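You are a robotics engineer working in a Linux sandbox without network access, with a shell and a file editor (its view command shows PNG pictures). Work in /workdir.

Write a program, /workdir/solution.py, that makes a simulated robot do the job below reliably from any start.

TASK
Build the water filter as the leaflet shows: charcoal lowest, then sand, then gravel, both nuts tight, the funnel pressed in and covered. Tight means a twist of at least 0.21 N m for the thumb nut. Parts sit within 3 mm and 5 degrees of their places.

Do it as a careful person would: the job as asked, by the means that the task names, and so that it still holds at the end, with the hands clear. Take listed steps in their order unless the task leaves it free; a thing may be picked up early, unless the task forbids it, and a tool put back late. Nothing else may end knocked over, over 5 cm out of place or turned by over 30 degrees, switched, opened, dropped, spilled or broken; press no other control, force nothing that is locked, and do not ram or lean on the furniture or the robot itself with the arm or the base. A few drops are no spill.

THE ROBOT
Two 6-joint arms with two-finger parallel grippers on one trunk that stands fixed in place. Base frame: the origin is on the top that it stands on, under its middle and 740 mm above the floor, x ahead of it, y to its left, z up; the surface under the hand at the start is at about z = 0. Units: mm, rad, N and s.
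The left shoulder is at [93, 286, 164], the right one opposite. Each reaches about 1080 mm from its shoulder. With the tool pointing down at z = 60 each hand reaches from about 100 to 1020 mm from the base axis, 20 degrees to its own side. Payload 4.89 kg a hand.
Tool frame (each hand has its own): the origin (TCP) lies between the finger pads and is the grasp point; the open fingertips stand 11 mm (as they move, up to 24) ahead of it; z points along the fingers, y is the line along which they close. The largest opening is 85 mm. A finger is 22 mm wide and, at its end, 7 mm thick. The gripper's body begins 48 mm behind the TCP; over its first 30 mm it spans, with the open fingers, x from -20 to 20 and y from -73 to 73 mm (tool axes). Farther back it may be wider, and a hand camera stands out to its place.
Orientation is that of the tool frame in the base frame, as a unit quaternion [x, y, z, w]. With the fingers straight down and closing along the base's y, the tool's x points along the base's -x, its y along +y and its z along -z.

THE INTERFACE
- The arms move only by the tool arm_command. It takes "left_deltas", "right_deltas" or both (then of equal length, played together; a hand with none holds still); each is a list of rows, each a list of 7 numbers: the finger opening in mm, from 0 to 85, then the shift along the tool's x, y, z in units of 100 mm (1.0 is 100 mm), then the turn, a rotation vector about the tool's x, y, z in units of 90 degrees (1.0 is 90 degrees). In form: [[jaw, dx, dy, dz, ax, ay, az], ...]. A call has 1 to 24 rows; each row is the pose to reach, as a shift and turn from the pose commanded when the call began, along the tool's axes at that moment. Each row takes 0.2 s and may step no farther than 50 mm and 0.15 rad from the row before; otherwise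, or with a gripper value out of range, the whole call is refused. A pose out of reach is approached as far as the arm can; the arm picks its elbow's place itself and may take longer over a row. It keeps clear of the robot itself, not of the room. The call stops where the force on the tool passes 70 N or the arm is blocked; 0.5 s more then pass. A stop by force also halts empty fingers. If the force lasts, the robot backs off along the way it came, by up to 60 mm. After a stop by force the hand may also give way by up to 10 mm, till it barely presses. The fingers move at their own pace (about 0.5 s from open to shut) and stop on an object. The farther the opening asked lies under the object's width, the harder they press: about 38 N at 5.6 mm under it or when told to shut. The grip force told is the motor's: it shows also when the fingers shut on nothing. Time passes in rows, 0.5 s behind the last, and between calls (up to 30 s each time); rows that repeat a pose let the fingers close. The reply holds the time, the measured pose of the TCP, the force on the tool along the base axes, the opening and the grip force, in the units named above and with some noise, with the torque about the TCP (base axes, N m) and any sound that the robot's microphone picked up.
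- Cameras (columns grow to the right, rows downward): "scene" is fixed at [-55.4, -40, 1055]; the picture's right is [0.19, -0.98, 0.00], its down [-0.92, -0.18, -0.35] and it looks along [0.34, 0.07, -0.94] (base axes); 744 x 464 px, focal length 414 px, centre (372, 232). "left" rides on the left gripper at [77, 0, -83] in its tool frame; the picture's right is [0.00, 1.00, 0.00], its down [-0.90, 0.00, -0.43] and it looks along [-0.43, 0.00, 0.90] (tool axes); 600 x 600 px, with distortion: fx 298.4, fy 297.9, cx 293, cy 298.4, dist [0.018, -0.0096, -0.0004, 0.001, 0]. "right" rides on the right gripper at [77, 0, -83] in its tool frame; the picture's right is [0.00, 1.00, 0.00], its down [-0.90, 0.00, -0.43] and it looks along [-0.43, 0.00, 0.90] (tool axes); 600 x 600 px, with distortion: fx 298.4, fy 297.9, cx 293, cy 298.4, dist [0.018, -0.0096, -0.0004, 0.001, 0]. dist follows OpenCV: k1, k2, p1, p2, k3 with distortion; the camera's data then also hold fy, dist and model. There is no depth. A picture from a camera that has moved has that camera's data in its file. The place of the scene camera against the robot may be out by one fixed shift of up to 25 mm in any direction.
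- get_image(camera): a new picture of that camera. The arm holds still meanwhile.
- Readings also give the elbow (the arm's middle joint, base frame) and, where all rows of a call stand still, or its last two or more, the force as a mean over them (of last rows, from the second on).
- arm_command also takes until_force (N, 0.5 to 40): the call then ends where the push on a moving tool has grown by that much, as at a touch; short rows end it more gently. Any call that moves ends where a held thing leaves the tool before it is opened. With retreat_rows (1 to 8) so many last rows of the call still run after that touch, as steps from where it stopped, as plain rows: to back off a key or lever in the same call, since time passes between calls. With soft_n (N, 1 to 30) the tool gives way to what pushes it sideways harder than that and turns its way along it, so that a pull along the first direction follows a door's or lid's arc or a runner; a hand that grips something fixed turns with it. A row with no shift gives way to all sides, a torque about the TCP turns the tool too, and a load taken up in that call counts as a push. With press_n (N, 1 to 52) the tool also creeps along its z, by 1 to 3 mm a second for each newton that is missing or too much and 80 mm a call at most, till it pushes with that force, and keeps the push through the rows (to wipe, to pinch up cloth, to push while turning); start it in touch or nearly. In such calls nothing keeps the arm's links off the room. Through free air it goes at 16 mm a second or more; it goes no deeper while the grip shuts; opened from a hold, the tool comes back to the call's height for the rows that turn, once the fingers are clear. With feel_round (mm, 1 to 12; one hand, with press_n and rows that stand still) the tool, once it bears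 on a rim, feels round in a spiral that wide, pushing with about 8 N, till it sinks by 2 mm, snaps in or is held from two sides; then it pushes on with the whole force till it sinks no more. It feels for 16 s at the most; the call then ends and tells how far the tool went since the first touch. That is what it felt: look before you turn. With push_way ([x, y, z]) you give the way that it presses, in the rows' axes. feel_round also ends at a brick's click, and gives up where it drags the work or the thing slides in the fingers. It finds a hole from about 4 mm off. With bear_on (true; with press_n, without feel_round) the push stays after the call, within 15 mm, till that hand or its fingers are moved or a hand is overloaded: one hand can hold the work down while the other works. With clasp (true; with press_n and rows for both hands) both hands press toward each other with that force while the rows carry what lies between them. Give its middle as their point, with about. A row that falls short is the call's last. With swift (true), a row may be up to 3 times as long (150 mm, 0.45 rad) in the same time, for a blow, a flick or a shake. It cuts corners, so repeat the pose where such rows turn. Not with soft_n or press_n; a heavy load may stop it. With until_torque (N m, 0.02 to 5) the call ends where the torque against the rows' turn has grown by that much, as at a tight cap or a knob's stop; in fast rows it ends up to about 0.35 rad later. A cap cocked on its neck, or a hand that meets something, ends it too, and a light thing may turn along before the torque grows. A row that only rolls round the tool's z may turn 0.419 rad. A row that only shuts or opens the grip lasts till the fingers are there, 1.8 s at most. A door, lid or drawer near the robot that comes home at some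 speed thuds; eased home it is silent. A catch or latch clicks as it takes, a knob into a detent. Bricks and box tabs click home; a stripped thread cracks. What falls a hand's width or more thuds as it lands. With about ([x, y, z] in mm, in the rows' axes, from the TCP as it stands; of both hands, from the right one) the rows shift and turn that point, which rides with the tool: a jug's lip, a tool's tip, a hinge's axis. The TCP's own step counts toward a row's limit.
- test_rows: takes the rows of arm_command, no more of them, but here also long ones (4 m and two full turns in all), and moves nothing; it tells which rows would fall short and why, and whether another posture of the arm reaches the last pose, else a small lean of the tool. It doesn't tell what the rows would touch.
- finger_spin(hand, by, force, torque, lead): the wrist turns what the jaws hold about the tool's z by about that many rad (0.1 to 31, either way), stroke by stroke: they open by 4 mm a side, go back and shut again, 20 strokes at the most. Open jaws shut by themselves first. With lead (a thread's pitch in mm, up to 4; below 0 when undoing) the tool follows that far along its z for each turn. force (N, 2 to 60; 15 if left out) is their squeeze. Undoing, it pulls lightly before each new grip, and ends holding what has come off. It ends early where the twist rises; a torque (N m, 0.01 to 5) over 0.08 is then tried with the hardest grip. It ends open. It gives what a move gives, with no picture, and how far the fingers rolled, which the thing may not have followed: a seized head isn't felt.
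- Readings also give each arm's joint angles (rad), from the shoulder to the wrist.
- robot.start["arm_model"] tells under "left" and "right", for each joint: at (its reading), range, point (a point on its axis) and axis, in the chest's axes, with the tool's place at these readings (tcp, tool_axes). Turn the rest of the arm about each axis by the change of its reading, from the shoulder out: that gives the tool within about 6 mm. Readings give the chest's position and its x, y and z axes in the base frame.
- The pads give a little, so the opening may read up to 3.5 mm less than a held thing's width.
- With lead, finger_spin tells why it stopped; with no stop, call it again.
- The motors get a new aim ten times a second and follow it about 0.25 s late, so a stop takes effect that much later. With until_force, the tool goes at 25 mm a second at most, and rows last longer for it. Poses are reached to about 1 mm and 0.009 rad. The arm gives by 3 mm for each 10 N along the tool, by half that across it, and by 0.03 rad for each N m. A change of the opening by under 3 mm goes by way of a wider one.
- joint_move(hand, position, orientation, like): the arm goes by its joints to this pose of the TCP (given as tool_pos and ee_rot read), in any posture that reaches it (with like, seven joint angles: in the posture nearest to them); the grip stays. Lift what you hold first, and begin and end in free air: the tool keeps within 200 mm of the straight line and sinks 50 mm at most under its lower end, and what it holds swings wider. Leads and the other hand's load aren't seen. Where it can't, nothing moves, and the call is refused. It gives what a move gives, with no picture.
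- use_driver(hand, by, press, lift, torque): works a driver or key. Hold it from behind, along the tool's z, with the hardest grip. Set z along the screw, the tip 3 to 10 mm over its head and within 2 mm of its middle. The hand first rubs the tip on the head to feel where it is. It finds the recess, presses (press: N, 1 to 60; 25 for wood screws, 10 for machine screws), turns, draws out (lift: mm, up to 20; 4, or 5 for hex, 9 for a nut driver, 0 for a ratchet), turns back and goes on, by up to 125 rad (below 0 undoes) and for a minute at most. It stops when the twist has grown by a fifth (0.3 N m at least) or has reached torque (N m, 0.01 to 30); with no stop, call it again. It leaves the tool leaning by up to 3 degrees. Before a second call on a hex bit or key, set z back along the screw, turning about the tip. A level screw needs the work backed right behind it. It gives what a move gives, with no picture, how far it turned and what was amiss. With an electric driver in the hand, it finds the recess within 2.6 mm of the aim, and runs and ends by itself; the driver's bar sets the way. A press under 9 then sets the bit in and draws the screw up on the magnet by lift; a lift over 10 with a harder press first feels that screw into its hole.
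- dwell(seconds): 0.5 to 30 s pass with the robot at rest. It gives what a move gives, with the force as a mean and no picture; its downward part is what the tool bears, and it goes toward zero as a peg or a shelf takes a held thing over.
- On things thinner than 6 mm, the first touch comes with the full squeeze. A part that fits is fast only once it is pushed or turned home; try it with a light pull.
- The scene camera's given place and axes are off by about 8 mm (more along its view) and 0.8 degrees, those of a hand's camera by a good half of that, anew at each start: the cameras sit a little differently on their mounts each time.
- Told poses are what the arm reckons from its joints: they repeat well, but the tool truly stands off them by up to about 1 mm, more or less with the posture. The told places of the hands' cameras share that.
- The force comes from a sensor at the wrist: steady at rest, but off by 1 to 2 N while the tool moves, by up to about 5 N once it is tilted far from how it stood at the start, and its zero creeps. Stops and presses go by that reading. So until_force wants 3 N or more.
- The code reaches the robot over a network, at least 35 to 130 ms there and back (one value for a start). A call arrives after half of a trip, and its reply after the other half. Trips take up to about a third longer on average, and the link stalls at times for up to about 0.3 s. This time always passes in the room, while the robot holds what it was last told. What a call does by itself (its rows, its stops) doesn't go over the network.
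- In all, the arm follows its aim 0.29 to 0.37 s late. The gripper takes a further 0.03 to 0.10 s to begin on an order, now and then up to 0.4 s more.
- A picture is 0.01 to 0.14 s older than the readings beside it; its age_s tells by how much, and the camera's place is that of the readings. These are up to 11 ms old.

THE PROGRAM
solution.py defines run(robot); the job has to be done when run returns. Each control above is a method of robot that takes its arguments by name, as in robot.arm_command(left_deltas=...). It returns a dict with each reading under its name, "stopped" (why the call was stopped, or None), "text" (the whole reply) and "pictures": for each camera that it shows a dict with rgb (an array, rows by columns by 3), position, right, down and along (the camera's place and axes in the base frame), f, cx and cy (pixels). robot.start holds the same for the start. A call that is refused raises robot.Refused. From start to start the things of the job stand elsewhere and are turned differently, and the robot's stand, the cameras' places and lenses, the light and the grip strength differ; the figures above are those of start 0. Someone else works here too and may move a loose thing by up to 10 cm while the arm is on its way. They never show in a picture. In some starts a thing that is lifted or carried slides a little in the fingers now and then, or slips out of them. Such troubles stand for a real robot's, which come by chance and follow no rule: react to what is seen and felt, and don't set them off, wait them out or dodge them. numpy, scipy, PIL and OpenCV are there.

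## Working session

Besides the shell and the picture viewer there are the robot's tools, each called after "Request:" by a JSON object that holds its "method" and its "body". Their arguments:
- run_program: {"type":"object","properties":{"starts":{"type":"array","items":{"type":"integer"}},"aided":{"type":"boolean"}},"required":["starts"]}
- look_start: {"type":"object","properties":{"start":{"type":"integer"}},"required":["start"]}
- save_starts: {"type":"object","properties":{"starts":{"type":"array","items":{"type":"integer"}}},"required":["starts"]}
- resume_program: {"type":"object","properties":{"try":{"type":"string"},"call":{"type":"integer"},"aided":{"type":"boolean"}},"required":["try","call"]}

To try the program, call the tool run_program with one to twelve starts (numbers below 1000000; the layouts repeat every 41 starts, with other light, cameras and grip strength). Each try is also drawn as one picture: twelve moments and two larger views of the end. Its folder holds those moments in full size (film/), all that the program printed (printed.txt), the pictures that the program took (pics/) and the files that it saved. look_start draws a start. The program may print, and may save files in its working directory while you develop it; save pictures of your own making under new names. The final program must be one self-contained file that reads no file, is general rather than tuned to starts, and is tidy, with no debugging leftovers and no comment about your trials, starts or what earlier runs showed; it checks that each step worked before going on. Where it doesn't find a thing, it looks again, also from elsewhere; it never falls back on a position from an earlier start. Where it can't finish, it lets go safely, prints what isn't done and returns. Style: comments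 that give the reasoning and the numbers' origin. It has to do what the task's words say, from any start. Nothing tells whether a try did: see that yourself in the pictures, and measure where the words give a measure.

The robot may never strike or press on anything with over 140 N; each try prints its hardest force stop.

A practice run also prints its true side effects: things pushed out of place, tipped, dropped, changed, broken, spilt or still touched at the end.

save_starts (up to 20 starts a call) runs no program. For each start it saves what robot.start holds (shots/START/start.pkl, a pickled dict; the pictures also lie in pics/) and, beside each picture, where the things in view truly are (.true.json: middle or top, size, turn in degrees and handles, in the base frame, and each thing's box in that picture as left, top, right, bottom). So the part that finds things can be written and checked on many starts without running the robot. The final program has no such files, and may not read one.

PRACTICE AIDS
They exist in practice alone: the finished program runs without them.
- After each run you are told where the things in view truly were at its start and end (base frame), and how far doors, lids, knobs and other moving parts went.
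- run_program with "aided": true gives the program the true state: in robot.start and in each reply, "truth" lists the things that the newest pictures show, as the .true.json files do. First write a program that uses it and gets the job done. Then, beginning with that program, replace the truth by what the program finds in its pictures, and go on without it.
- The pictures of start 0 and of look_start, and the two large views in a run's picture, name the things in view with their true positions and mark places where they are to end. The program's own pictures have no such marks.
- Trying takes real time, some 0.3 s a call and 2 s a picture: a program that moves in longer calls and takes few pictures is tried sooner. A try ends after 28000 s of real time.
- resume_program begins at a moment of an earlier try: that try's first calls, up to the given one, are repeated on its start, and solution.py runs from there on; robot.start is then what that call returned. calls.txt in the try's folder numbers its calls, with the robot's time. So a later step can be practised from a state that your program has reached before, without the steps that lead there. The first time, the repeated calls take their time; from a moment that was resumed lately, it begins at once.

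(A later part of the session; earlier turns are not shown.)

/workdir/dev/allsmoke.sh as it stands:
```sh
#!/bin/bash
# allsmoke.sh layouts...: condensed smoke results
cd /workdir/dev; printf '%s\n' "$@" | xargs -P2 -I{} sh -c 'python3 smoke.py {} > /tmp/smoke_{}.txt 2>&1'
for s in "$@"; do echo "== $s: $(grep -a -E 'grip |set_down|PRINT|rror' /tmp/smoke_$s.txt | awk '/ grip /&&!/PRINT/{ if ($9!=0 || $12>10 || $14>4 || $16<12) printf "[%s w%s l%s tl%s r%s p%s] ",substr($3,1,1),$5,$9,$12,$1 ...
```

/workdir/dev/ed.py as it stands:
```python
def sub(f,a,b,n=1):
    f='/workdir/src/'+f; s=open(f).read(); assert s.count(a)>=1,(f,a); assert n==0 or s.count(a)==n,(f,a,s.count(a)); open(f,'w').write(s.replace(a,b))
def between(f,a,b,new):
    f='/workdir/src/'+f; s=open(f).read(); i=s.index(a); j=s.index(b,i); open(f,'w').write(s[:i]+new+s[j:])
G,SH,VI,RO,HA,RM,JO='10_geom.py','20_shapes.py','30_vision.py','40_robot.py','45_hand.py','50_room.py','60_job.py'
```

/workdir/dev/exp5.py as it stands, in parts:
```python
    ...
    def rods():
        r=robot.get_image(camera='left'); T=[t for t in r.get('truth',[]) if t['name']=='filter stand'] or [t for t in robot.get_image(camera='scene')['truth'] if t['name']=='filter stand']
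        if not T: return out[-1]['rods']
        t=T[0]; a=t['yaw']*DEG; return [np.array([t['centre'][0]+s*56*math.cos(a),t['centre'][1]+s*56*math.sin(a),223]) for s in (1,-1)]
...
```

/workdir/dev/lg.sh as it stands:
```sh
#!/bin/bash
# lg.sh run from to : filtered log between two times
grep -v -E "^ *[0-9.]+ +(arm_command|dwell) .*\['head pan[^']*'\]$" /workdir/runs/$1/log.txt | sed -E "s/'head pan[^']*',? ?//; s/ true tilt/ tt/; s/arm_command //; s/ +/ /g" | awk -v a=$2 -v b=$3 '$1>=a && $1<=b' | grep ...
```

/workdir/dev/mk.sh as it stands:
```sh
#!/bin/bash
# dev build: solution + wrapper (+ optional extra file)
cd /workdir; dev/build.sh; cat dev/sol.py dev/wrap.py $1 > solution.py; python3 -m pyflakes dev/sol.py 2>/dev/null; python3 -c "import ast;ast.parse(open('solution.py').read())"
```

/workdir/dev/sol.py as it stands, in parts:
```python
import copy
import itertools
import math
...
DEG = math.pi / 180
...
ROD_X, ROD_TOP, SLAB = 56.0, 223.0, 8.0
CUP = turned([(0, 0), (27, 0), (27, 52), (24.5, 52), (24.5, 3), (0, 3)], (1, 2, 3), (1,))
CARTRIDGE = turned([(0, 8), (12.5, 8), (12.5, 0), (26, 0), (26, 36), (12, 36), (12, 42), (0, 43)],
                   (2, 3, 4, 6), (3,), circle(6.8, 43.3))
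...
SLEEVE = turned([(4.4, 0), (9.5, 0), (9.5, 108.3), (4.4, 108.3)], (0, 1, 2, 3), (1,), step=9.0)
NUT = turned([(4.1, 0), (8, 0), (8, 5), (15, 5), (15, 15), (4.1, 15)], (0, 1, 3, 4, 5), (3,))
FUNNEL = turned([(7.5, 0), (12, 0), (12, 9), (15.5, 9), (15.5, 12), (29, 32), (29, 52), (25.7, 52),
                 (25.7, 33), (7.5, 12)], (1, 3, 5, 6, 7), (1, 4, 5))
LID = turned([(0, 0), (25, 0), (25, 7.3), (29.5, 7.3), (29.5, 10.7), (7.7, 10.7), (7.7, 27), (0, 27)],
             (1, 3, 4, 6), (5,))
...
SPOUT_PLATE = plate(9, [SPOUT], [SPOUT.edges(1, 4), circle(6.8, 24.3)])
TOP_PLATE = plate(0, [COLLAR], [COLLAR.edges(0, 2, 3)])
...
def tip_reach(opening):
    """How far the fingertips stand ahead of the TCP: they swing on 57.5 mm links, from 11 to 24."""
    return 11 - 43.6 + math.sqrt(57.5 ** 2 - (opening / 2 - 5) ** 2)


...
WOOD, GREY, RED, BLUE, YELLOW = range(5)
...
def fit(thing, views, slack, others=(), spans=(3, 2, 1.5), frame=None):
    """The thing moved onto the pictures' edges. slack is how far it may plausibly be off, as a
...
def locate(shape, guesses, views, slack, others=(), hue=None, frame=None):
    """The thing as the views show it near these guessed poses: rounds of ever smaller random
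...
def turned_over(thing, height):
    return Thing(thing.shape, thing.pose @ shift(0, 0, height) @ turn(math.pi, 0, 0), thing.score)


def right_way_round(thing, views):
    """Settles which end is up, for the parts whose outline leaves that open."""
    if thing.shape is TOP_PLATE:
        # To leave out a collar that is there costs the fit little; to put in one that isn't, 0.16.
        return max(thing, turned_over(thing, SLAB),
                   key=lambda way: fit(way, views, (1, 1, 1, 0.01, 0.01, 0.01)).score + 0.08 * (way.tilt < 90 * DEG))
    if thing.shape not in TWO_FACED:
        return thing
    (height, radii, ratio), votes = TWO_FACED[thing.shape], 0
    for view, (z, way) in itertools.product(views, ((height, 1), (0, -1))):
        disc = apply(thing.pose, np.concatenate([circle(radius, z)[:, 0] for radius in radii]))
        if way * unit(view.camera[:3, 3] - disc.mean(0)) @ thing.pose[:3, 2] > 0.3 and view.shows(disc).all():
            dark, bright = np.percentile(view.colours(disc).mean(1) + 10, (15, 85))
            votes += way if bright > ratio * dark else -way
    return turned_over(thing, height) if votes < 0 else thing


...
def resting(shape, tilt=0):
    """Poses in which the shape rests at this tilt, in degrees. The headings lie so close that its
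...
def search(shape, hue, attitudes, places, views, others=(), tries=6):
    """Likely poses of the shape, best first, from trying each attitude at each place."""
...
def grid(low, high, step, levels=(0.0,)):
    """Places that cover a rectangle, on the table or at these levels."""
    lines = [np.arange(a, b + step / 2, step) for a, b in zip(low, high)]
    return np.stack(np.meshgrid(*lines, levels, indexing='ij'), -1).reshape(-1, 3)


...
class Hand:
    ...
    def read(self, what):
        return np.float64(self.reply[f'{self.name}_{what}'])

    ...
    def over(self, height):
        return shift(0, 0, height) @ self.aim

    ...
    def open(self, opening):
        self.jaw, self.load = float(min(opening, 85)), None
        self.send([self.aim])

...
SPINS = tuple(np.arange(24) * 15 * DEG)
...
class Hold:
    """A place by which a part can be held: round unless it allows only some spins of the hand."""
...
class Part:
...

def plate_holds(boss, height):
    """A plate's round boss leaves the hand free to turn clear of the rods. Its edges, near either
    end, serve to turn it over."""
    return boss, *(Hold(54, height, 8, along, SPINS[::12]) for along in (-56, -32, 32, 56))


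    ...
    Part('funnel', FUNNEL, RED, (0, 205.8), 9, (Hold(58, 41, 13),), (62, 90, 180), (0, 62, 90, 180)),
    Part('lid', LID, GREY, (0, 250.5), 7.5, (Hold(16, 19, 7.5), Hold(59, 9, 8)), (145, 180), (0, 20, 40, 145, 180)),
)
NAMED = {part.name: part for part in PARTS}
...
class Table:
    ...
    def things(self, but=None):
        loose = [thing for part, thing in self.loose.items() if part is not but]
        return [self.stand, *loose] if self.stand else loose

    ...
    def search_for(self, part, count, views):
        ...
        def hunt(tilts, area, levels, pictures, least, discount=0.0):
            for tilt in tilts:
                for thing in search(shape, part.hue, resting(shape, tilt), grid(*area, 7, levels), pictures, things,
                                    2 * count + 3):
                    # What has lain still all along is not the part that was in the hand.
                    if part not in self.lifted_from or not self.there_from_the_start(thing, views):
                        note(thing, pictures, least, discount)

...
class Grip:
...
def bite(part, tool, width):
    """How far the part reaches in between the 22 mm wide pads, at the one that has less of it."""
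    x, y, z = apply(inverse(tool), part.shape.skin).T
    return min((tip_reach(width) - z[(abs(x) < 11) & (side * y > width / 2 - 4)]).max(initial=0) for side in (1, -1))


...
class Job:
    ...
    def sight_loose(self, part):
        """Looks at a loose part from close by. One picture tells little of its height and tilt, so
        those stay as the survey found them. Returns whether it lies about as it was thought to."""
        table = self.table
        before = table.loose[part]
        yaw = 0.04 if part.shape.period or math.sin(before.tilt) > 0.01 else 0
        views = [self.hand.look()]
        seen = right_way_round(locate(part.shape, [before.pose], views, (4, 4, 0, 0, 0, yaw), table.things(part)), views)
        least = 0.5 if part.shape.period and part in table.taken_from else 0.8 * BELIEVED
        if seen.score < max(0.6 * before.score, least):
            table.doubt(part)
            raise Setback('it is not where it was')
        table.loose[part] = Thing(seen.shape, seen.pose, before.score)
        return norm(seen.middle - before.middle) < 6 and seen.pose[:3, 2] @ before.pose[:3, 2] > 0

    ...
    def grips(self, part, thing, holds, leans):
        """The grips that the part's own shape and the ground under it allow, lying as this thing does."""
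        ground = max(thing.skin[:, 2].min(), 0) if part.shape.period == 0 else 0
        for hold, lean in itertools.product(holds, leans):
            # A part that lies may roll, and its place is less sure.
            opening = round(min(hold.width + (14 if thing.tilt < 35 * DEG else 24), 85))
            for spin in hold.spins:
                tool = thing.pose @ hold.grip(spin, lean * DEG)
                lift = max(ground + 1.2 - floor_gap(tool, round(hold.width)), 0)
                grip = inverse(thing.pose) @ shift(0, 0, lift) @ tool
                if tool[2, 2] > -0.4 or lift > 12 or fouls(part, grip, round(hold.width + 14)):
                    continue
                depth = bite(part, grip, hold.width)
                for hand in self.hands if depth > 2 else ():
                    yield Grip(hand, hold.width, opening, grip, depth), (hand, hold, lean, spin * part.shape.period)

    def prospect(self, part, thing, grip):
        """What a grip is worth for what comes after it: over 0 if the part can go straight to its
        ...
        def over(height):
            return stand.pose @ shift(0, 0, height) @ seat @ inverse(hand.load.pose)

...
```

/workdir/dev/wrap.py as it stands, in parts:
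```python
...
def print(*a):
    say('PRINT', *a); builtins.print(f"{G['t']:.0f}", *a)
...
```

```bash
cd /workdir; f() { dev/lg.sh $1 $2 $3 ${4:-165} | grep -v -E "stock|stand 0|route|slid\?|pic [0-9]+$|next |cands"; }; echo == 48; f 022_start48 168 345; echo == 57; f 022_start57 168 215; echo == 24; f 022_start24 125 150;  f 022_start24 260 325; echo; f 022_start29 135 160
```

```text
== 48
 171.1 off [-0.1 -0.7 0.1] cup 0.78 at [ 347.6 -144.9 37.6] tilt 0.3 | err [ 1.6 1.1 -0.4] tt 0
 171.1 grip right w 54 spin 0 lean 0 tool lean 20 risk 0.0 prospect 0 bite 5.2 cpu 0.6 
 180.4 hover spout plate 0.79 at [ 82.5 182.6 12.6] tilt 20.1 | err [1.5 0.6 0.6] tt 21 dyaw 0.2 moved [-1.4 -0.6 0.2] [0. 0. 0.1]
 189.1 shut 54.8 35.4 [ 78.6 238.9 30.2] F [-0.1 -2. 4.7]
 195.1 {} [119.0, 196.1, 133.8] F [0.1, 0.1, -1.3] w 44.4 ['stopped in row 9 (right hand): the held thing left the tool']
 196.2 PRINT spout plate: it left the fingers
 276.7 spout plate 0.67 at [ 94.5 211.4 16.6] tilt 14.1 | err [-0.5 -1.6 -0.4] tt 14 dyaw 0.6
 276.7 grip right w 24 spin -45 lean 0 tool lean 14 risk 0.0 prospect 26 bite 5.6 cpu 0.4 
 321.0 hover spout plate 0.69 at [ 95.5 212.9 16.6] tilt 14.1 | err [ 0.5 -0.1 -0.4] tt 14 dyaw 0.4 moved [-1.7 -0.1 0.2] [0. 0. 0.2]
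 328.5 {'until_force': 4} [89.1, 215.0, 44.5] F [0.0, 0.2, 0.0] w 38.0 ['stopped in row 11 (right hand): TOUCH']
 330.6 shut 24.0 32.5 [ 88.9 214.9 46.6] F [-0.3 -0.5 -0.6]
 335.1 {} [172.0, 166.5, 203.6] F [0.0, 0.2, 0.0] w 14.0 ['stopped in row 9 (right hand): the held thing left the tool']
 336.2 PRINT spout plate: it left the fingers
== 57
 171.7 {'until_force': 5} [183.2, 123.8, 58.1] F [0.5, -0.2, 1.6] w 53.1 ['stopped in row 3 (right hand): TOUCH']
 171.7 lower True height 0.2
 175.7 off [ 0.6 -0.4 0.4] cup 0.70 at [183.4 123.7 38. ] tilt 0.4 | err [0.4 1.7 0. ] tt 0
 175.7 grip left w 54 spin 0 lean 45 tool lean 48 risk 1.1 prospect 0 bite 13.5 cpu 0.7 
 209.8 hover spout plate 0.86 at [216.9 440.5 17. ] tilt 24.7 | err [0.9 0.5 0. ] tt 25 dyaw -0.2 moved [0.5 0.5 0.1] [ 0. -0. -0.]
== 24
 133.1 hover cup 0.66 at [212.8 -18.5 26. ] tilt 0.0 | err [0.8 0.5 0. ] tt 0 moved [-0.1 1.1 0. ] [-0. 0. 0.]
 140.9 shut 52.7 21.1 [213. -18.7 46.5] F [0.2 0.5 1.2]
 147.1 {} [339.7, 120.6, 297.2] F [0.6, 0.0, 0.0] w 43.9 ['heard: thud', 'stopped in row 13 (right hand): the held thing left the tool']
 148.2 PRINT cup: it left the fingers
 266.4 hover cup 0.52 at [355.5 -95.6 27. ] tilt 90.0 | err [ 0.5 0.4 -0. ] tt 90 moved [ 0.4 1.1 -0.8] [-0. -0.1 -0.1]
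 274.8 shut 53.6 22.8 [340.2 -96.2 38.2] F [-0.7 -1. 1.1]
 290.4 {'until_force': 4} [283.5, 10.6, 41.6] F [-1.7, -0.1, 2.5] w 53.6 ['stopped in row 9 (right hand): TOUCH']
 293.1 grip right w 54 spin 30 lean 0 tool lean 0 risk 0.0 prospect 26 bite 26.0 cpu 0.4 
 302.5 hover cup 0.63 at [294. 2.1 26. ] tilt 0.0 | err [ 1. 1.1 -0. ] tt 0 moved [-4.3 -1.3 0. ] [-0. 0. 0.]
 310.6 shut 53.6 22.9 [294.1 2.7 46.6] F [ 0.4 -0.1 0.5]
 317.3 load cup 0.45 at [338.7 120.4 277.5] tilt 0.3 | err [0.7 0.4 0.5] tt 0 moved [0.4 0.4 0. ] [ 0. -0. -0.]
 319.9 {'until_force': 4} [340.1, 121.5, 282.2] F [0.1, 0.5, 0.8] w 43.9 ['heard: thud', 'stopped in row 4 (right hand): the held thing left the tool']
 321.0 PRINT cup: it left the fingers

 135.9 hover cup 0.64 at [ 267.1 -139.1 26. ] tilt 0.0 | err [-0.9 -0.1 0. ] tt 0 moved [-0.8 0.1 0. ] [-0. 0. 0.]
 143.9 shut 53.0 35.1 [ 267. -138.4 46.9] F [-1. 0.2 1.1]
 151.2 load cup 0.65 at [165.2 38.6 277. ] tilt 0.2 | err [ 0.2 0.6 -0. ] tt 0 moved [-1. 0.1 0. ] [ 0. 0. -0.]
 156.5 {'until_force': 4} [165.3, 35.8, 215.5] F [-0.7, -0.3, -0.3] w 43.9 ['heard: thud', 'stopped in row 17 (right hand): the held thing left the tool']
 157.7 PRINT cup: it left the fingers
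```

```bash
cd /workdir; awk 'length>115 {print FILENAME":"FNR": "length}' src/*.py; cat src/40_robot.py; python3 - <<'EOF'
import ast,re
s=open('/workdir/dev/sol.py').read(); t=ast.parse(s)
names=set()
for n in ast.walk(t):
    if isinstance(n,(ast.FunctionDef,ast.ClassDef)): names.add(n.name)
    if isinstance(n,ast.Assign):
        for x in ast.walk(n.targets[0]):
            if isinstance(x,ast.Name): names.add(x.id)
            if isinstance(x,ast.Attribute): names.add(x.attr)
print([n for n in sorted(names) if len(re.findall(r'\b'+n+r'\b',s))<2])
EOF
```

```text
src/30_vision.py:313: 117
src/50_room.py:49: 118
src/50_room.py:55: 125
src/50_room.py:61: 122
src/50_room.py:65: 116
src/50_room.py:239: 116
src/60_job.py:36: 117
src/60_job.py:132: 121
src/60_job.py:201: 116
# ---------------------------------------------------------------------------------------------
# The arms' geometry. Link lengths are those of robot.start["arm_model"]; the links' girths were
# taken from pictures. Joint angles are the six that move, in the order of the readings.
# ---------------------------------------------------------------------------------------------

UPPER_ARM, FOREARM, WRIST_LINK, HAND_LENGTH, SIDE_STEP = 425.0, 392.0, 100.0, 242.0, 134.0
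PADDING = 25.0      # the forearm and wrist bear on things this far outside the girths that they show
MAST = np.array([[0, 0, 0, 0, 0, 50, 48.0], [-15, 0, 100, -166, 0, 800, 28.0]])


def capsule_distance(points, capsules):
    """From each point to the nearest of the capsules, given as rows of (end, end, radius)."""
    start, run = capsules[:, :3], capsules[:, 3:6] - capsules[:, :3]
    offset = points[:, None] - start
    along = np.clip((offset * run).sum(-1) / (run * run).sum(-1), 0, 1)
    return (norm(offset - along[..., None] * run) - capsules[:, 6]).min(1)


def beads(capsules):
    """Points along the capsules, 25 mm apart at most, and the radius at each."""
    counts = (norm(capsules[:, 3:6] - capsules[:, :3]) // 25 + 2).astype(int)
    points = [np.linspace(c[:3], c[3:6], n) for c, n in zip(capsules, counts)]
    return np.concatenate(points), np.repeat(capsules[:, 6], counts)


class Linkage:
    """One arm. side is 1 for the left and -1 for the right: they mirror each other."""

    def __init__(self, model, chest, side):
        self.side = side
        self.base = np.add(chest, model['point'][0])
        self.limits = np.delete(model['range'], 2, 0)

    def _plane(self, swivel):
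        """The level direction in which the arm reaches, and the one to which its hand is set off."""
        cos, sin = math.cos(swivel), math.sin(swivel)
        return np.array([cos, -self.side * sin, 0]), np.array([-sin, -self.side * cos, 0])

    def joints(self, tool):
        """The joint angles for a tool pose, or None where the arm can't take it with room to spare."""
        fingers = tool[:3, 2]
        wrist = tool[:3, 3] - HAND_LENGTH * fingers - self.base
        away = math.hypot(*wrist[:2])
        if away < SIDE_STEP + 20:
            return None
        swivel = -self.side * math.atan2(wrist[1], wrist[0]) - math.asin(SIDE_STEP / away)
        ahead, inward = self._plane(swivel)
        link = unit(np.cross(inward, fingers)) * self.side
        out, up = (wrist - WRIST_LINK * link) @ np.array([ahead, UP]).T
        bend = (out ** 2 + up ** 2 - UPPER_ARM ** 2 - FOREARM ** 2) / (2 * UPPER_ARM * FOREARM)
        if not -0.96 < bend < 0.92:
            return None
        elbow = math.acos(bend)
        shoulder = math.atan2(out, up) - math.atan2(FOREARM * math.sin(elbow), UPPER_ARM + FOREARM * bend)
        nod = shoulder + elbow + math.pi / 2 - math.atan2(link @ ahead, link[2])
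        wag = math.acos(np.clip(fingers @ inward, -1, 1))
        roll = self.side * math.atan2(np.cross(link, tool[:3, 0]) @ fingers, -link @ tool[:3, 0])
        angles = np.array([swivel, shoulder, elbow, nod, wag, roll])
        room = np.minimum(angles - self.limits[:, 0], self.limits[:, 1] - angles)
        # With the fingers along the shoulder's axis two joints line up, and the wrist would whirl.
        return angles if room.min() > 0.08 and math.sin(wag) > 0.35 else None

    def _chain(self, angles):
        swivel, shoulder, elbow, nod, wag, _ = angles
        ahead, inward = self._plane(swivel)
        upper, fore, link = (ahead * math.sin(a) + UP * math.cos(a) for a in
                             (shoulder, shoulder + elbow, shoulder + elbow + math.pi / 2 - nod))
        fingers = np.cross(link, inward) * self.side * math.sin(wag) + inward * math.cos(wag)
        return inward, upper, fore, link, fingers

    def tool(self, angles):
        inward, upper, fore, link, fingers = self._chain(angles)
        place = (self.base + UPPER_ARM * upper + FOREARM * fore + SIDE_STEP * inward
                 + WRIST_LINK * link + HAND_LENGTH * fingers)
        axes = np.stack([-link, np.cross(fingers, -link), fingers], 1)
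        return pose(place, axes) @ turn(0, 0, -self.side * angles[5])

    def capsules(self, angles):
        """Rows 0 to 3 are the base and upper arm, 4 and 5 the forearm, 6 and 7 the wrist."""
        inward, upper, fore, link, fingers = self._chain(angles)
        base, elbow = self.base, self.base + UPPER_ARM * upper
        end = elbow + FOREARM * fore
        knuckle = end + SIDE_STEP * inward
        wrist = knuckle + WRIST_LINK * link
        return np.array([np.r_[a, b, r] for a, b, r in (
            (base - 160 * UP, base + 20 * UP, 62),
            (base + 38 * inward, base + 158 * inward, 60),
            (base + 138 * inward, elbow + 138 * inward, 50),
            (elbow + 27 * inward, elbow + 147 * inward, 55),
            (elbow + 7 * inward, end + 7 * inward, 40),
            (end - 13 * inward, knuckle, 40),
            (knuckle - 10 * link, wrist + 10 * link, 40),
            (wrist - 20 * fingers, wrist + 100 * fingers, 40))])


[]
```

```bash
cd /workdir/dev; cat > /tmp/e6.py <<'EOF'
from ed import *
sub(G,"import copy\n",'''"""Builds the water filter: cup, spout plate, charcoal, sand, gravel, two sleeves, top plate, two
nuts, funnel and lid, in the leaflet's order.

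The hand cameras survey the table, and models of the parts are fitted to the edges in the pictures.
Each part is then gripped, seen in the hand together with the stand, lowered by touch and checked
by a further picture. After any mishap the table is surveyed again and the part is taken from
where it then lies.
"""
import copy
''')
sub(VI,'''        return max(thing, turned_over(thing, SLAB),
                   key=lambda way: fit(way, views, (1, 1, 1, 0.01, 0.01, 0.01)).score + 0.08 * (way.tilt < 90 * DEG))
''','''        return max(thing, turned_over(thing, SLAB), key=lambda way: (
            fit(way, views, (1, 1, 1, 0.01, 0.01, 0.01)).score + 0.08 * (way.tilt < 90 * DEG)))
''')
between(RM,"def plate_holds(","NAMED = ",'''def plate_kind(shape, boss, mid_plane):
    """A plate's round boss leaves the hand free to turn clear of the rods. Its edges, near either
    end, serve to turn it over."""
    edges = (Hold(54, mid_plane, 8, along, SPINS[::12]) for along in (-56, -32, 32, 56))
    return dict(shape=shape, holds=(boss, *edges), tilts=(180,), releases=(0, 30, 45, 60, 180))


# The seats follow from the parts' heights, stacked on the sole and on the rods' shoulders. Grips
# go as deep as the part or the 37 mm pads allow.
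CAN_KIND = dict(tilts=(90, 180), releases=(0, 20, 90, 180))
CARTRIDGE_KIND = dict(shape=CARTRIDGE, entry=7, holds=(Hold(52, 23, 13),), **CAN_KIND)
SLEEVE_KIND = dict(shape=SLEEVE, entry=135, holds=tuple(Hold(20, z, 13) for z in (92, 60, 28)),
                   tilts=(90,), releases=(0, 90))
NUT_KIND = dict(shape=NUT, entry=11, holds=(Hold(30, 10, 6),), tilts=(90, 180), releases=(0, 90, 180), thread=7.5)
PARTS = (
    Part('cup', CUP, GREY, (0, 12), 6, (Hold(54, 39, 13),), **CAN_KIND),
    Part('spout plate', hue=GREY, seat=(0, 71), entry=143, **plate_kind(SPOUT_PLATE, Hold(24, 20.5, 3.2), 13)),
    Part('charcoal', hue=GREY, seat=(0, 88), **CARTRIDGE_KIND),
    Part('sand', hue=YELLOW, seat=(0, 124), **CARTRIDGE_KIND),
    Part('gravel', hue=GREY, seat=(0, 160), **CARTRIDGE_KIND),
    Part('first sleeve', hue=GREY, seat=(ROD_X, 88), **SLEEVE_KIND),
    Part('second sleeve', hue=GREY, seat=(-ROD_X, 88), **SLEEVE_KIND),
    Part('top plate', hue=BLUE, seat=(0, 196.5), entry=26.5, **plate_kind(TOP_PLATE, Hold(32, 14, 5.3), 4)),
    Part('first nut', hue=YELLOW, seat=(ROD_X, 204.5), **NUT_KIND),
    Part('second nut', hue=YELLOW, seat=(-ROD_X, 204.5), **NUT_KIND),
    Part('funnel', FUNNEL, RED, (0, 205.8), 9, (Hold(58, 41, 13),), (62, 90, 180), (0, 62, 90, 180)),
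    Part('lid', LID, GREY, (0, 250.5), 7.5, (Hold(16, 19, 7.5), Hold(59, 9, 8)), (145, 180), (0, 20, 40, 145, 180)),
)
''')
sub(RM,'''                for thing in search(shape, part.hue, resting(shape, tilt), grid(*area, 7, levels), pictures, things,
                                    2 * count + 3):
''','''                for thing in search(shape, part.hue, resting(shape, tilt), grid(*area, 7, levels), pictures,
                                    things, 2 * count + 3):
''')
sub(JO,'''    return min((tip_reach(width) - z[(abs(x) < 11) & (side * y > width / 2 - 4)]).max(initial=0) for side in (1, -1))
''','''    pads = ((abs(x) < 11) & (side * y > width / 2 - 4) for side in (1, -1))
    return min((tip_reach(width) - z[at_pad]).max(initial=0) for at_pad in pads)
''')
sub(JO,'''        seen = right_way_round(locate(part.shape, [before.pose], views, (4, 4, 0, 0, 0, yaw), table.things(part)), views)
        least = 0.5''','''        seen = locate(part.shape, [before.pose], views, (4, 4, 0, 0, 0, yaw), table.things(part))
        seen = right_way_round(seen, views)
        # A lost plate must fit better than the parts holder's rails do.
        least = 0.5''')
sub(JO,'''                for hand in self.hands if depth > 2 else ():
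                    yield Grip(hand, hold.width, opening, grip, depth), (hand, hold, lean, spin * part.shape.period)
''','''                for hand in self.hands if depth > 2 else ():
                    kind = hand, hold, lean, spin * part.shape.period
                    yield Grip(hand, hold.width, opening, grip, depth), kind
''')
sub(JO,'''        """The grips that the part's own shape and the ground under it allow, lying as this thing does."""
''','''        """The grips that the part's own shape and the ground under it allow, lying as this thing
        does. Each comes with its kind: those of a kind differ only by the turn of a round part."""
''')
sub(RM,"(145, 180), (0, 20, 40, 145, 180)),","(145, 180),\n         (0, 20, 40, 145, 180)),")
EOF
PYTHONPATH=/workdir/dev python3 /tmp/e6.py; ./mk.sh; awk 'length>115 {print FILENAME":"FNR": "length}' ../src/*.py; ./allsmoke.sh 0 7 | cut -c1-200; cp -r ../src ../src_022
```

```text
== 0: [l w20 l15 tl15 r2.4 p26] [l w58 l30 tl37 r0.0 p26]   The filter is built.; 
== 7: [r w54 l0 tl20 r0.0 p0] SET(set_down:spout) [r w52 l15 tl15 r0.0 p0] SET(set_down:charcoal) [r w52 l30 tl30 r0.0 p17.8]   The filter is built.; 
```

Request:
{"method": "run_program", "body": {"starts": [30,31,32,33,36,38,80,78], "aided": true}}

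```text
start 30: the program ran to its end; ended at 1184 s after 471 calls; force stops 0; side effects: none; picture: runs/023_start30/film.png
truly, at the start (base frame, mm): filter stand middle [267.0, 12.0, 111.0], turned 101.0 degrees; steel cup middle [194.0, -295.0, 26.0], turned -146.0 degrees; spacer sleeve middle [445.0, 315.0, 59.0], turned -90.0 degrees; spacer sleeve middle [445.0, 265.0, 59.0], turned -90.0 degrees; spout plate middle [579.0, 264.0, 12.0], turned 81.0 degrees; top plate middle [254.0, 320.0, 19.0], turned -18.0 degrees; charcoal cartridge middle [399.0, 31.0, 22.0], turned -148.0 degrees; sand cartridge middle [418.0, -169.0, 22.0], turned 38.0 degrees; gravel cartridge middle [331.0, -277.0, 22.0], turned 127.0 degrees; funnel lid middle [421.0, -294.0, 14.0], turned 23.0 degrees; thumb nut middle [316.0, -149.0, 8.0], turned 150.0 degrees; leaflet middle [601.0, -78.0, 133.0], turned -89.0 degrees; parts holder middle [360.0, 245.0, 14.0], turned -90.0 degrees; red fuse middle [397.0, -390.0, 23.0], turned -90.0 degrees; blue fuse middle [397.0, -426.0, 23.0], turned -90.0 degrees; battery cell middle [317.0, -390.0, 38.0], turned -90.0 degrees
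truly, at the end (base frame, mm): filter stand middle [266.0, 11.0, 111.0], turned 100.0 degrees; steel cup middle [266.0, 12.0, 38.0], turned -106.0 degrees; spacer sleeve middle [276.0, -44.0, 142.0], turned -164.0 degrees; spacer sleeve middle [256.0, 67.0, 142.0], turned -140.0 degrees; spout plate middle [266.0, 12.0, 83.0], turned -80.0 degrees; top plate middle [265.0, 12.0, 206.0], turned -80.0 degrees; charcoal cartridge middle [266.0, 13.0, 109.0], turned -153.0 degrees; sand cartridge middle [266.0, 12.0, 145.0], turned 33.0 degrees; gravel cartridge middle [266.0, 12.0, 181.0], turned 138.0 degrees; funnel lid middle [266.0, 12.0, 264.0], turned 9.0 degrees; thumb nut middle [256.0, 67.0, 212.0], turned 150.0 degrees; thumb nut middle [276.0, -44.0, 212.0], turned -170.0 degrees; funnel middle [265.0, 12.0, 232.0], turned -92.0 degrees
1041 lid: the fingers did not get hold of it
1184 The filter is built.

start 31: the program ran to its end; ended at 1111 s after 419 calls; force stops 0; side effects: none; picture: runs/023_start31/film.png
truly, at the start (base frame, mm): filter stand middle [275.0, 9.0, 111.0], turned -175.0 degrees; steel cup middle [353.0, -327.0, 26.0], turned -108.0 degrees; spacer sleeve middle [445.0, 265.0, 59.0], turned -90.0 degrees; spacer sleeve middle [445.0, 215.0, 59.0], turned -90.0 degrees; top plate middle [301.0, 171.0, 25.0], turned -9.0 degrees; charcoal cartridge middle [280.0, -202.0, 22.0], turned 55.0 degrees; sand cartridge middle [393.0, -201.0, 22.0], turned 103.0 degrees; gravel cartridge middle [459.0, -15.0, 22.0], turned 150.0 degrees; funnel lid middle [211.0, -311.0, 14.0], turned 22.0 degrees; thumb nut middle [425.0, -108.0, 8.0], turned 29.0 degrees; thumb nut middle [368.0, -87.0, 8.0], turned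 -24.0 degrees; funnel middle [471.0, 365.0, 26.0], turned 85.0 degrees; leaflet middle [617.0, -52.0, 133.0], turned -89.0 degrees; parts holder middle [360.0, 195.0, 14.0], turned -90.0 degrees; red fuse middle [397.0, -440.0, 23.0], turned -90.0 degrees; blue fuse middle [397.0, -476.0, 23.0], turned -90.0 degrees
truly, at the end (base frame, mm): filter stand middle [274.0, 8.0, 111.0], turned -175.0 degrees; steel cup middle [274.0, 7.0, 38.0], turned -44.0 degrees; spacer sleeve middle [330.0, 13.0, 142.0], turned -123.0 degrees; spacer sleeve middle [219.0, 4.0, 142.0], turned 147.0 degrees; spout plate middle [274.0, 8.0, 83.0], turned 5.0 degrees; top plate middle [273.0, 9.0, 206.0], turned -175.0 degrees; charcoal cartridge middle [274.0, 7.0, 109.0], turned 90.0 degrees; sand cartridge middle [274.0, 8.0, 145.0], turned 138.0 degrees; gravel cartridge middle [274.0, 8.0, 181.0], turned 170.0 degrees; funnel lid middle [273.0, 9.0, 264.0], turned 57.0 degrees; thumb nut middle [218.0, 3.0, 212.0], turned 29.0 degrees; thumb nut middle [330.0, 13.0, 212.0], turned -22.0 degrees; funnel middle [273.0, 9.0, 232.0], turned 30.0 degrees
1111 The filter is built.

start 32: the program ran to its end; ended at 1102 s after 433 calls; force stops 0; side effects: none; picture: runs/023_start32/film.png
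truly, at the start (base frame, mm): filter stand middle [146.0, 17.0, 111.0], turned 65.0 degrees; steel cup middle [451.0, -99.0, 26.0], turned 177.0 degrees; spacer sleeve middle [407.0, 320.0, 59.0], turned -89.0 degrees; spacer sleeve middle [408.0, 270.0, 59.0], turned -89.0 degrees; spout plate middle [116.0, 245.0, 12.0], turned 71.0 degrees; top plate middle [384.0, 124.0, 10.0], turned -180.0 degrees; charcoal cartridge middle [324.0, -42.0, 22.0], turned -84.0 degrees; sand cartridge middle [397.0, -180.0, 22.0], turned -8.0 degrees; gravel cartridge middle [591.0, -284.0, 22.0], turned 157.0 degrees; funnel lid middle [159.0, -268.0, 14.0], turned -160.0 degrees; thumb nut middle [407.0, -290.0, 8.0], turned 148.0 degrees; thumb nut middle [286.0, -206.0, 8.0], turned -161.0 degrees; funnel middle [407.0, 43.0, 26.0], turned 92.0 degrees; leaflet middle [608.0, 9.0, 133.0], turned -89.0 degrees; parts holder middle [323.0, 248.0, 14.0], turned -89.0 degrees; red fuse middle [397.0, -390.0, 23.0], turned -90.0 degrees
truly, at the end (base frame, mm): filter stand middle [147.0, 16.0, 111.0], turned 65.0 degrees; steel cup middle [148.0, 17.0, 38.0], turned -103.0 degrees; spout plate middle [147.0, 17.0, 83.0], turned 65.0 degrees; top plate middle [146.0, 17.0, 206.0], turned 65.0 degrees; charcoal cartridge middle [147.0, 17.0, 109.0], turned -19.0 degrees; sand cartridge middle [147.0, 16.0, 145.0], turned 12.0 degrees; gravel cartridge middle [147.0, 16.0, 181.0], turned -169.0 degrees; funnel lid middle [146.0, 17.0, 264.0], turned -140.0 degrees; thumb nut middle [123.0, -34.0, 212.0], turned -175.0 degrees; thumb nut middle [170.0, 67.0, 212.0], turned -126.0 degrees; funnel middle [146.0, 17.0, 232.0], turned 113.0 degrees
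1102 The filter is built.

start 33: the program ran to its end; ended at 787 s after 368 calls; force stops 0; side effects: none; picture: runs/023_start33/film.png
truly, at the start (base frame, mm): filter stand middle [282.0, -74.0, 111.0], turned 86.0 degrees; steel cup middle [155.0, 17.0, 26.0], turned -160.0 degrees; spacer sleeve middle [382.0, 272.0, 59.0], turned -79.0 degrees; spacer sleeve middle [391.0, 223.0, 59.0], turned -79.0 degrees; spout plate middle [212.0, 217.0, 18.0], turned 99.0 degrees; top plate middle [418.0, 36.0, 20.0], turned -83.0 degrees; charcoal cartridge middle [113.0, -154.0, 22.0], turned -147.0 degrees; sand cartridge middle [421.0, -242.0, 22.0], turned -101.0 degrees; gravel cartridge middle [380.0, -396.0, 22.0], turned 128.0 degrees; funnel lid middle [312.0, -252.0, 14.0], turned -2.0 degrees; thumb nut middle [228.0, -371.0, 8.0], turned -38.0 degrees; funnel middle [556.0, 231.0, 26.0], turned 129.0 degrees; leaflet middle [615.0, -125.0, 133.0], turned -89.0 degrees; red fuse middle [397.0, -490.0, 23.0], turned -90.0 degrees; battery cell middle [317.0, -490.0, 38.0], turned -90.0 degrees; blue fuse middle [397.0, -526.0, 23.0], turned -90.0 degrees
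truly, at the end (base frame, mm): filter stand middle [282.0, -74.0, 111.0], turned 86.0 degrees; steel cup middle [281.0, -75.0, 38.0], turned -179.0 degrees; spacer sleeve middle [382.0, 272.0, 59.0], turned -79.0 degrees; spacer sleeve middle [391.0, 223.0, 59.0], turned -79.0 degrees; spout plate middle [212.0, 217.0, 18.0], turned 99.0 degrees; top plate middle [418.0, 36.0, 20.0], turned -83.0 degrees; charcoal cartridge middle [113.0, -154.0, 22.0], turned -147.0 degrees; sand cartridge middle [421.0, -242.0, 22.0], turned -101.0 degrees; gravel cartridge middle [380.0, -396.0, 22.0], turned 128.0 degrees; funnel lid middle [312.0, -252.0, 14.0], turned -2.0 degrees; thumb nut middle [228.0, -371.0, 8.0], turned -38.0 degrees; funnel middle [556.0, 231.0, 26.0], turned 129.0 degrees
296 spout plate: it is not where it was
740 the spout plate is not to be seen
787 Not done: spout plate, charcoal, sand, gravel, first sleeve, second sleeve, top plate, first nut, second nut, funnel, lid

start 36: the program ran to its end; ended at 1034 s after 414 calls; force stops 0; side effects: none; picture: runs/023_start36/film.png
truly, at the start (base frame, mm): filter stand middle [133.0, 134.0, 111.0], turned 17.0 degrees; steel cup middle [343.0, 103.0, 26.0], turned 13.0 degrees; spacer sleeve middle [445.0, 415.0, 59.0], turned -90.0 degrees; spacer sleeve middle [445.0, 365.0, 59.0], turned -90.0 degrees; spout plate middle [399.0, 555.0, 12.0], turned 137.0 degrees; top plate middle [325.0, 295.0, 23.0], turned -3.0 degrees; charcoal cartridge middle [410.0, -200.0, 22.0], turned -103.0 degrees; sand cartridge middle [503.0, -183.0, 22.0], turned -163.0 degrees; gravel cartridge middle [307.0, -132.0, 22.0], turned -164.0 degrees; funnel lid middle [240.0, 6.0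, 14.0], turned 30.0 degrees; thumb nut middle [337.0, 185.0, 8.0], turned -42.0 degrees; thumb nut middle [340.0, -7.0, 8.0], turned -129.0 degrees; funnel middle [528.0, 412.0, 26.0], turned 143.0 degrees; leaflet middle [607.0, 95.0, 133.0], turned -90.0 degrees; red fuse middle [397.0, -290.0, 23.0], turned -90.0 degrees; blue fuse middle [397.0, -326.0, 23.0], turned -90.0 degrees
truly, at the end (base frame, mm): filter stand middle [132.0, 135.0, 111.0], turned 17.0 degrees; steel cup middle [133.0, 135.0, 38.0], turned 30.0 degrees; spacer sleeve middle [79.0, 118.0, 142.0], turned -125.0 degrees; spacer sleeve middle [186.0, 152.0, 142.0], turned -148.0 degrees; spout plate middle [132.0, 136.0, 83.0], turned 17.0 degrees; top plate middle [133.0, 135.0, 206.0], turned 18.0 degrees; charcoal cartridge middle [133.0, 135.0, 109.0], turned -85.0 degrees; sand cartridge middle [133.0, 135.0, 145.0], turned -147.0 degrees; gravel cartridge middle [133.0, 135.0, 181.0], turned -131.0 degrees; funnel lid middle [133.0, 136.0, 264.0], turned 47.0 degrees; thumb nut middle [186.0, 152.0, 212.0], turned -79.0 degrees; thumb nut middle [79.0, 119.0, 212.0], turned 174.0 degrees; funnel middle [133.0, 135.0, 232.0], turned 85.0 degrees
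1034 The filter is built.

start 38: the program ran to its end; ended at 1278 s after 552 calls; force stops 0; side effects: none; picture: runs/023_start38/film.png
truly, at the start (base frame, mm): filter stand middle [385.0, -48.0, 111.0], turned 0.0 degrees; steel cup middle [151.0, -31.0, 26.0], turned 26.0 degrees; spacer sleeve middle [439.0, 209.0, 59.0], turned -88.0 degrees; spacer sleeve middle [441.0, 160.0, 59.0], turned -88.0 degrees; spout plate middle [509.0, 291.0, 12.0], turned 161.0 degrees; top plate middle [292.0, 90.0, 25.0], turned -11.0 degrees; charcoal cartridge middle [338.0, -260.0, 22.0], turned 63.0 degrees; sand cartridge middle [236.0, -260.0, 22.0], turned 138.0 degrees; gravel cartridge middle [235.0, -58.0, 22.0], turned 98.0 degrees; funnel lid middle [436.0, -165.0, 14.0], turned -7.0 degrees; thumb nut middle [286.0, -159.0, 8.0], turned 159.0 degrees; thumb nut middle [299.0, -408.0, 8.0], turned -116.0 degrees; funnel middle [253.0, 197.0, 31.0], turned -110.0 degrees; leaflet middle [601.0, -110.0, 133.0], turned -92.0 degrees; parts holder middle [357.0, 136.0, 14.0], turned -88.0 degrees; red fuse middle [397.0, -490.0, 23.0], turned -90.0 degrees
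truly, at the end (base frame, mm): filter stand middle [384.0, -48.0, 111.0], turned 1.0 degrees; steel cup middle [384.0, -49.0, 38.0], turned 12.0 degrees; spacer sleeve middle [329.0, -49.0, 142.0], turned -162.0 degrees; spout plate middle [385.0, -49.0, 83.0], turned -179.0 degrees; top plate middle [385.0, -48.0, 206.0], turned 1.0 degrees; funnel lid middle [386.0, -48.0, 264.0], turned 9.0 degrees; thumb nut middle [328.0, -49.0, 212.0], turned 133.0 degrees; thumb nut middle [440.0, -48.0, 212.0], turned -91.0 degrees; funnel middle [385.0, -48.0, 232.0], turned -161.0 degrees
754 second nut: it left the fingers
883 second nut: the fingers did not get hold of it
1278 The filter is built.

start 80: the program ran to its end; ended at 1333 s after 507 calls; force stops 0; side effects: none; picture: runs/023_start80/film.png
truly, at the start (base frame, mm): filter stand middle [347.0, 13.0, 111.0], turned -84.0 degrees; steel cup middle [193.0, -144.0, 26.0], turned 164.0 degrees; spacer sleeve middle [390.0, 313.0, 59.0], turned -105.0 degrees; spacer sleeve middle [377.0, 265.0, 59.0], turned -105.0 degrees; spout plate middle [211.0, 19.0, 12.0], turned -90.0 degrees; top plate middle [184.0, 339.0, 24.0], turned -60.0 degrees; charcoal cartridge middle [322.0, -272.0, 22.0], turned 5.0 degrees; sand cartridge middle [469.0, -41.0, 22.0], turned -73.0 degrees; gravel cartridge middle [445.0, -132.0, 22.0], turned -15.0 degrees; funnel lid middle [462.0, -265.0, 14.0], turned -103.0 degrees; thumb nut middle [470.0, 97.0, 8.0], turned -43.0 degrees; thumb nut middle [328.0, -163.0, 8.0], turned 123.0 degrees; funnel middle [272.0, 203.0, 31.0], turned 4.0 degrees; leaflet middle [614.0, -10.0, 133.0], turned -90.0 degrees; parts holder middle [290.0, 266.0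, 14.0], turned -105.0 degrees; red fuse middle [397.0, -390.0, 23.0], turned -90.0 degrees
truly, at the end (base frame, mm): filter stand middle [347.0, 13.0, 111.0], turned -85.0 degrees; steel cup middle [346.0, 13.0, 38.0], turned 169.0 degrees; spacer sleeve middle [352.0, -42.0, 142.0], turned -167.0 degrees; spacer sleeve middle [341.0, 70.0, 142.0], turned -69.0 degrees; spout plate middle [346.0, 14.0, 83.0], turned -85.0 degrees; top plate middle [346.0, 14.0, 206.0], turned -85.0 degrees; charcoal cartridge middle [346.0, 14.0, 109.0], turned 56.0 degrees; sand cartridge middle [346.0, 14.0, 145.0], turned -83.0 degrees; gravel cartridge middle [346.0, 14.0, 181.0], turned 19.0 degrees; funnel lid middle [345.0, 14.0, 264.0], turned -97.0 degrees; thumb nut middle [341.0, 69.0, 212.0], turned -78.0 degrees; thumb nut middle [352.0, -42.0, 212.0], turned 117.0 degrees; funnel middle [346.0, 14.0, 232.0], turned -125.0 degrees
1332 The filter is built.

start 78: the program ran to its end; ended at 1068 s after 423 calls; force stops 0; side effects: none; picture: runs/023_start78/film.png
truly, at the start (base frame, mm): filter stand middle [348.0, 7.0, 111.0], turned -96.0 degrees; steel cup middle [154.0, -42.0, 26.0], turned -175.0 degrees; spacer sleeve middle [385.0, 325.0, 59.0], turned -97.0 degrees; spacer sleeve middle [378.0, 275.0, 59.0], turned -97.0 degrees; spout plate middle [132.0, 72.0, 12.0], turned 171.0 degrees; top plate middle [172.0, 304.0, 24.0], turned 31.0 degrees; charcoal cartridge middle [457.0, 104.0, 22.0], turned -19.0 degrees; sand cartridge middle [235.0, -277.0, 22.0], turned -32.0 degrees; gravel cartridge middle [295.0, -175.0, 22.0], turned -41.0 degrees; funnel lid middle [406.0, -249.0, 14.0], turned -141.0 degrees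; thumb nut middle [234.0, -95.0, 8.0], turned 15.0 degrees; thumb nut middle [457.0, -49.0, 8.0], turned 5.0 degrees; funnel middle [572.0, 279.0, 26.0], turned -136.0 degrees; leaflet middle [606.0, -22.0, 133.0], turned -91.0 degrees; red fuse middle [397.0, -390.0, 23.0], turned -90.0 degrees; parts holder middle [292.0, 265.0, 14.0], turned -97.0 degrees
truly, at the end (base frame, mm): filter stand middle [348.0, 7.0, 111.0], turned -96.0 degrees; steel cup middle [347.0, 6.0, 38.0], turned 164.0 degrees; spacer sleeve middle [343.0, -49.0, 142.0], turned -178.0 degrees; spacer sleeve middle [354.0, 62.0, 142.0], turned -72.0 degrees; spout plate middle [349.0, 6.0, 83.0], turned 84.0 degrees; top plate middle [349.0, 7.0, 206.0], turned -96.0 degrees; charcoal cartridge middle [349.0, 7.0, 109.0], turned -40.0 degrees; sand cartridge middle [349.0, 7.0, 145.0], turned -18.0 degrees; gravel cartridge middle [349.0, 7.0, 181.0], turned -32.0 degrees; funnel lid middle [349.0, 7.0, 264.0], turned -102.0 degrees; thumb nut middle [343.0, -49.0, 212.0], turned -12.0 degrees; thumb nut middle [354.0, 63.0, 212.0], turned -15.0 degrees; funnel middle [349.0, 7.0, 232.0], turned -172.0 degrees
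1068 The filter is built.
```

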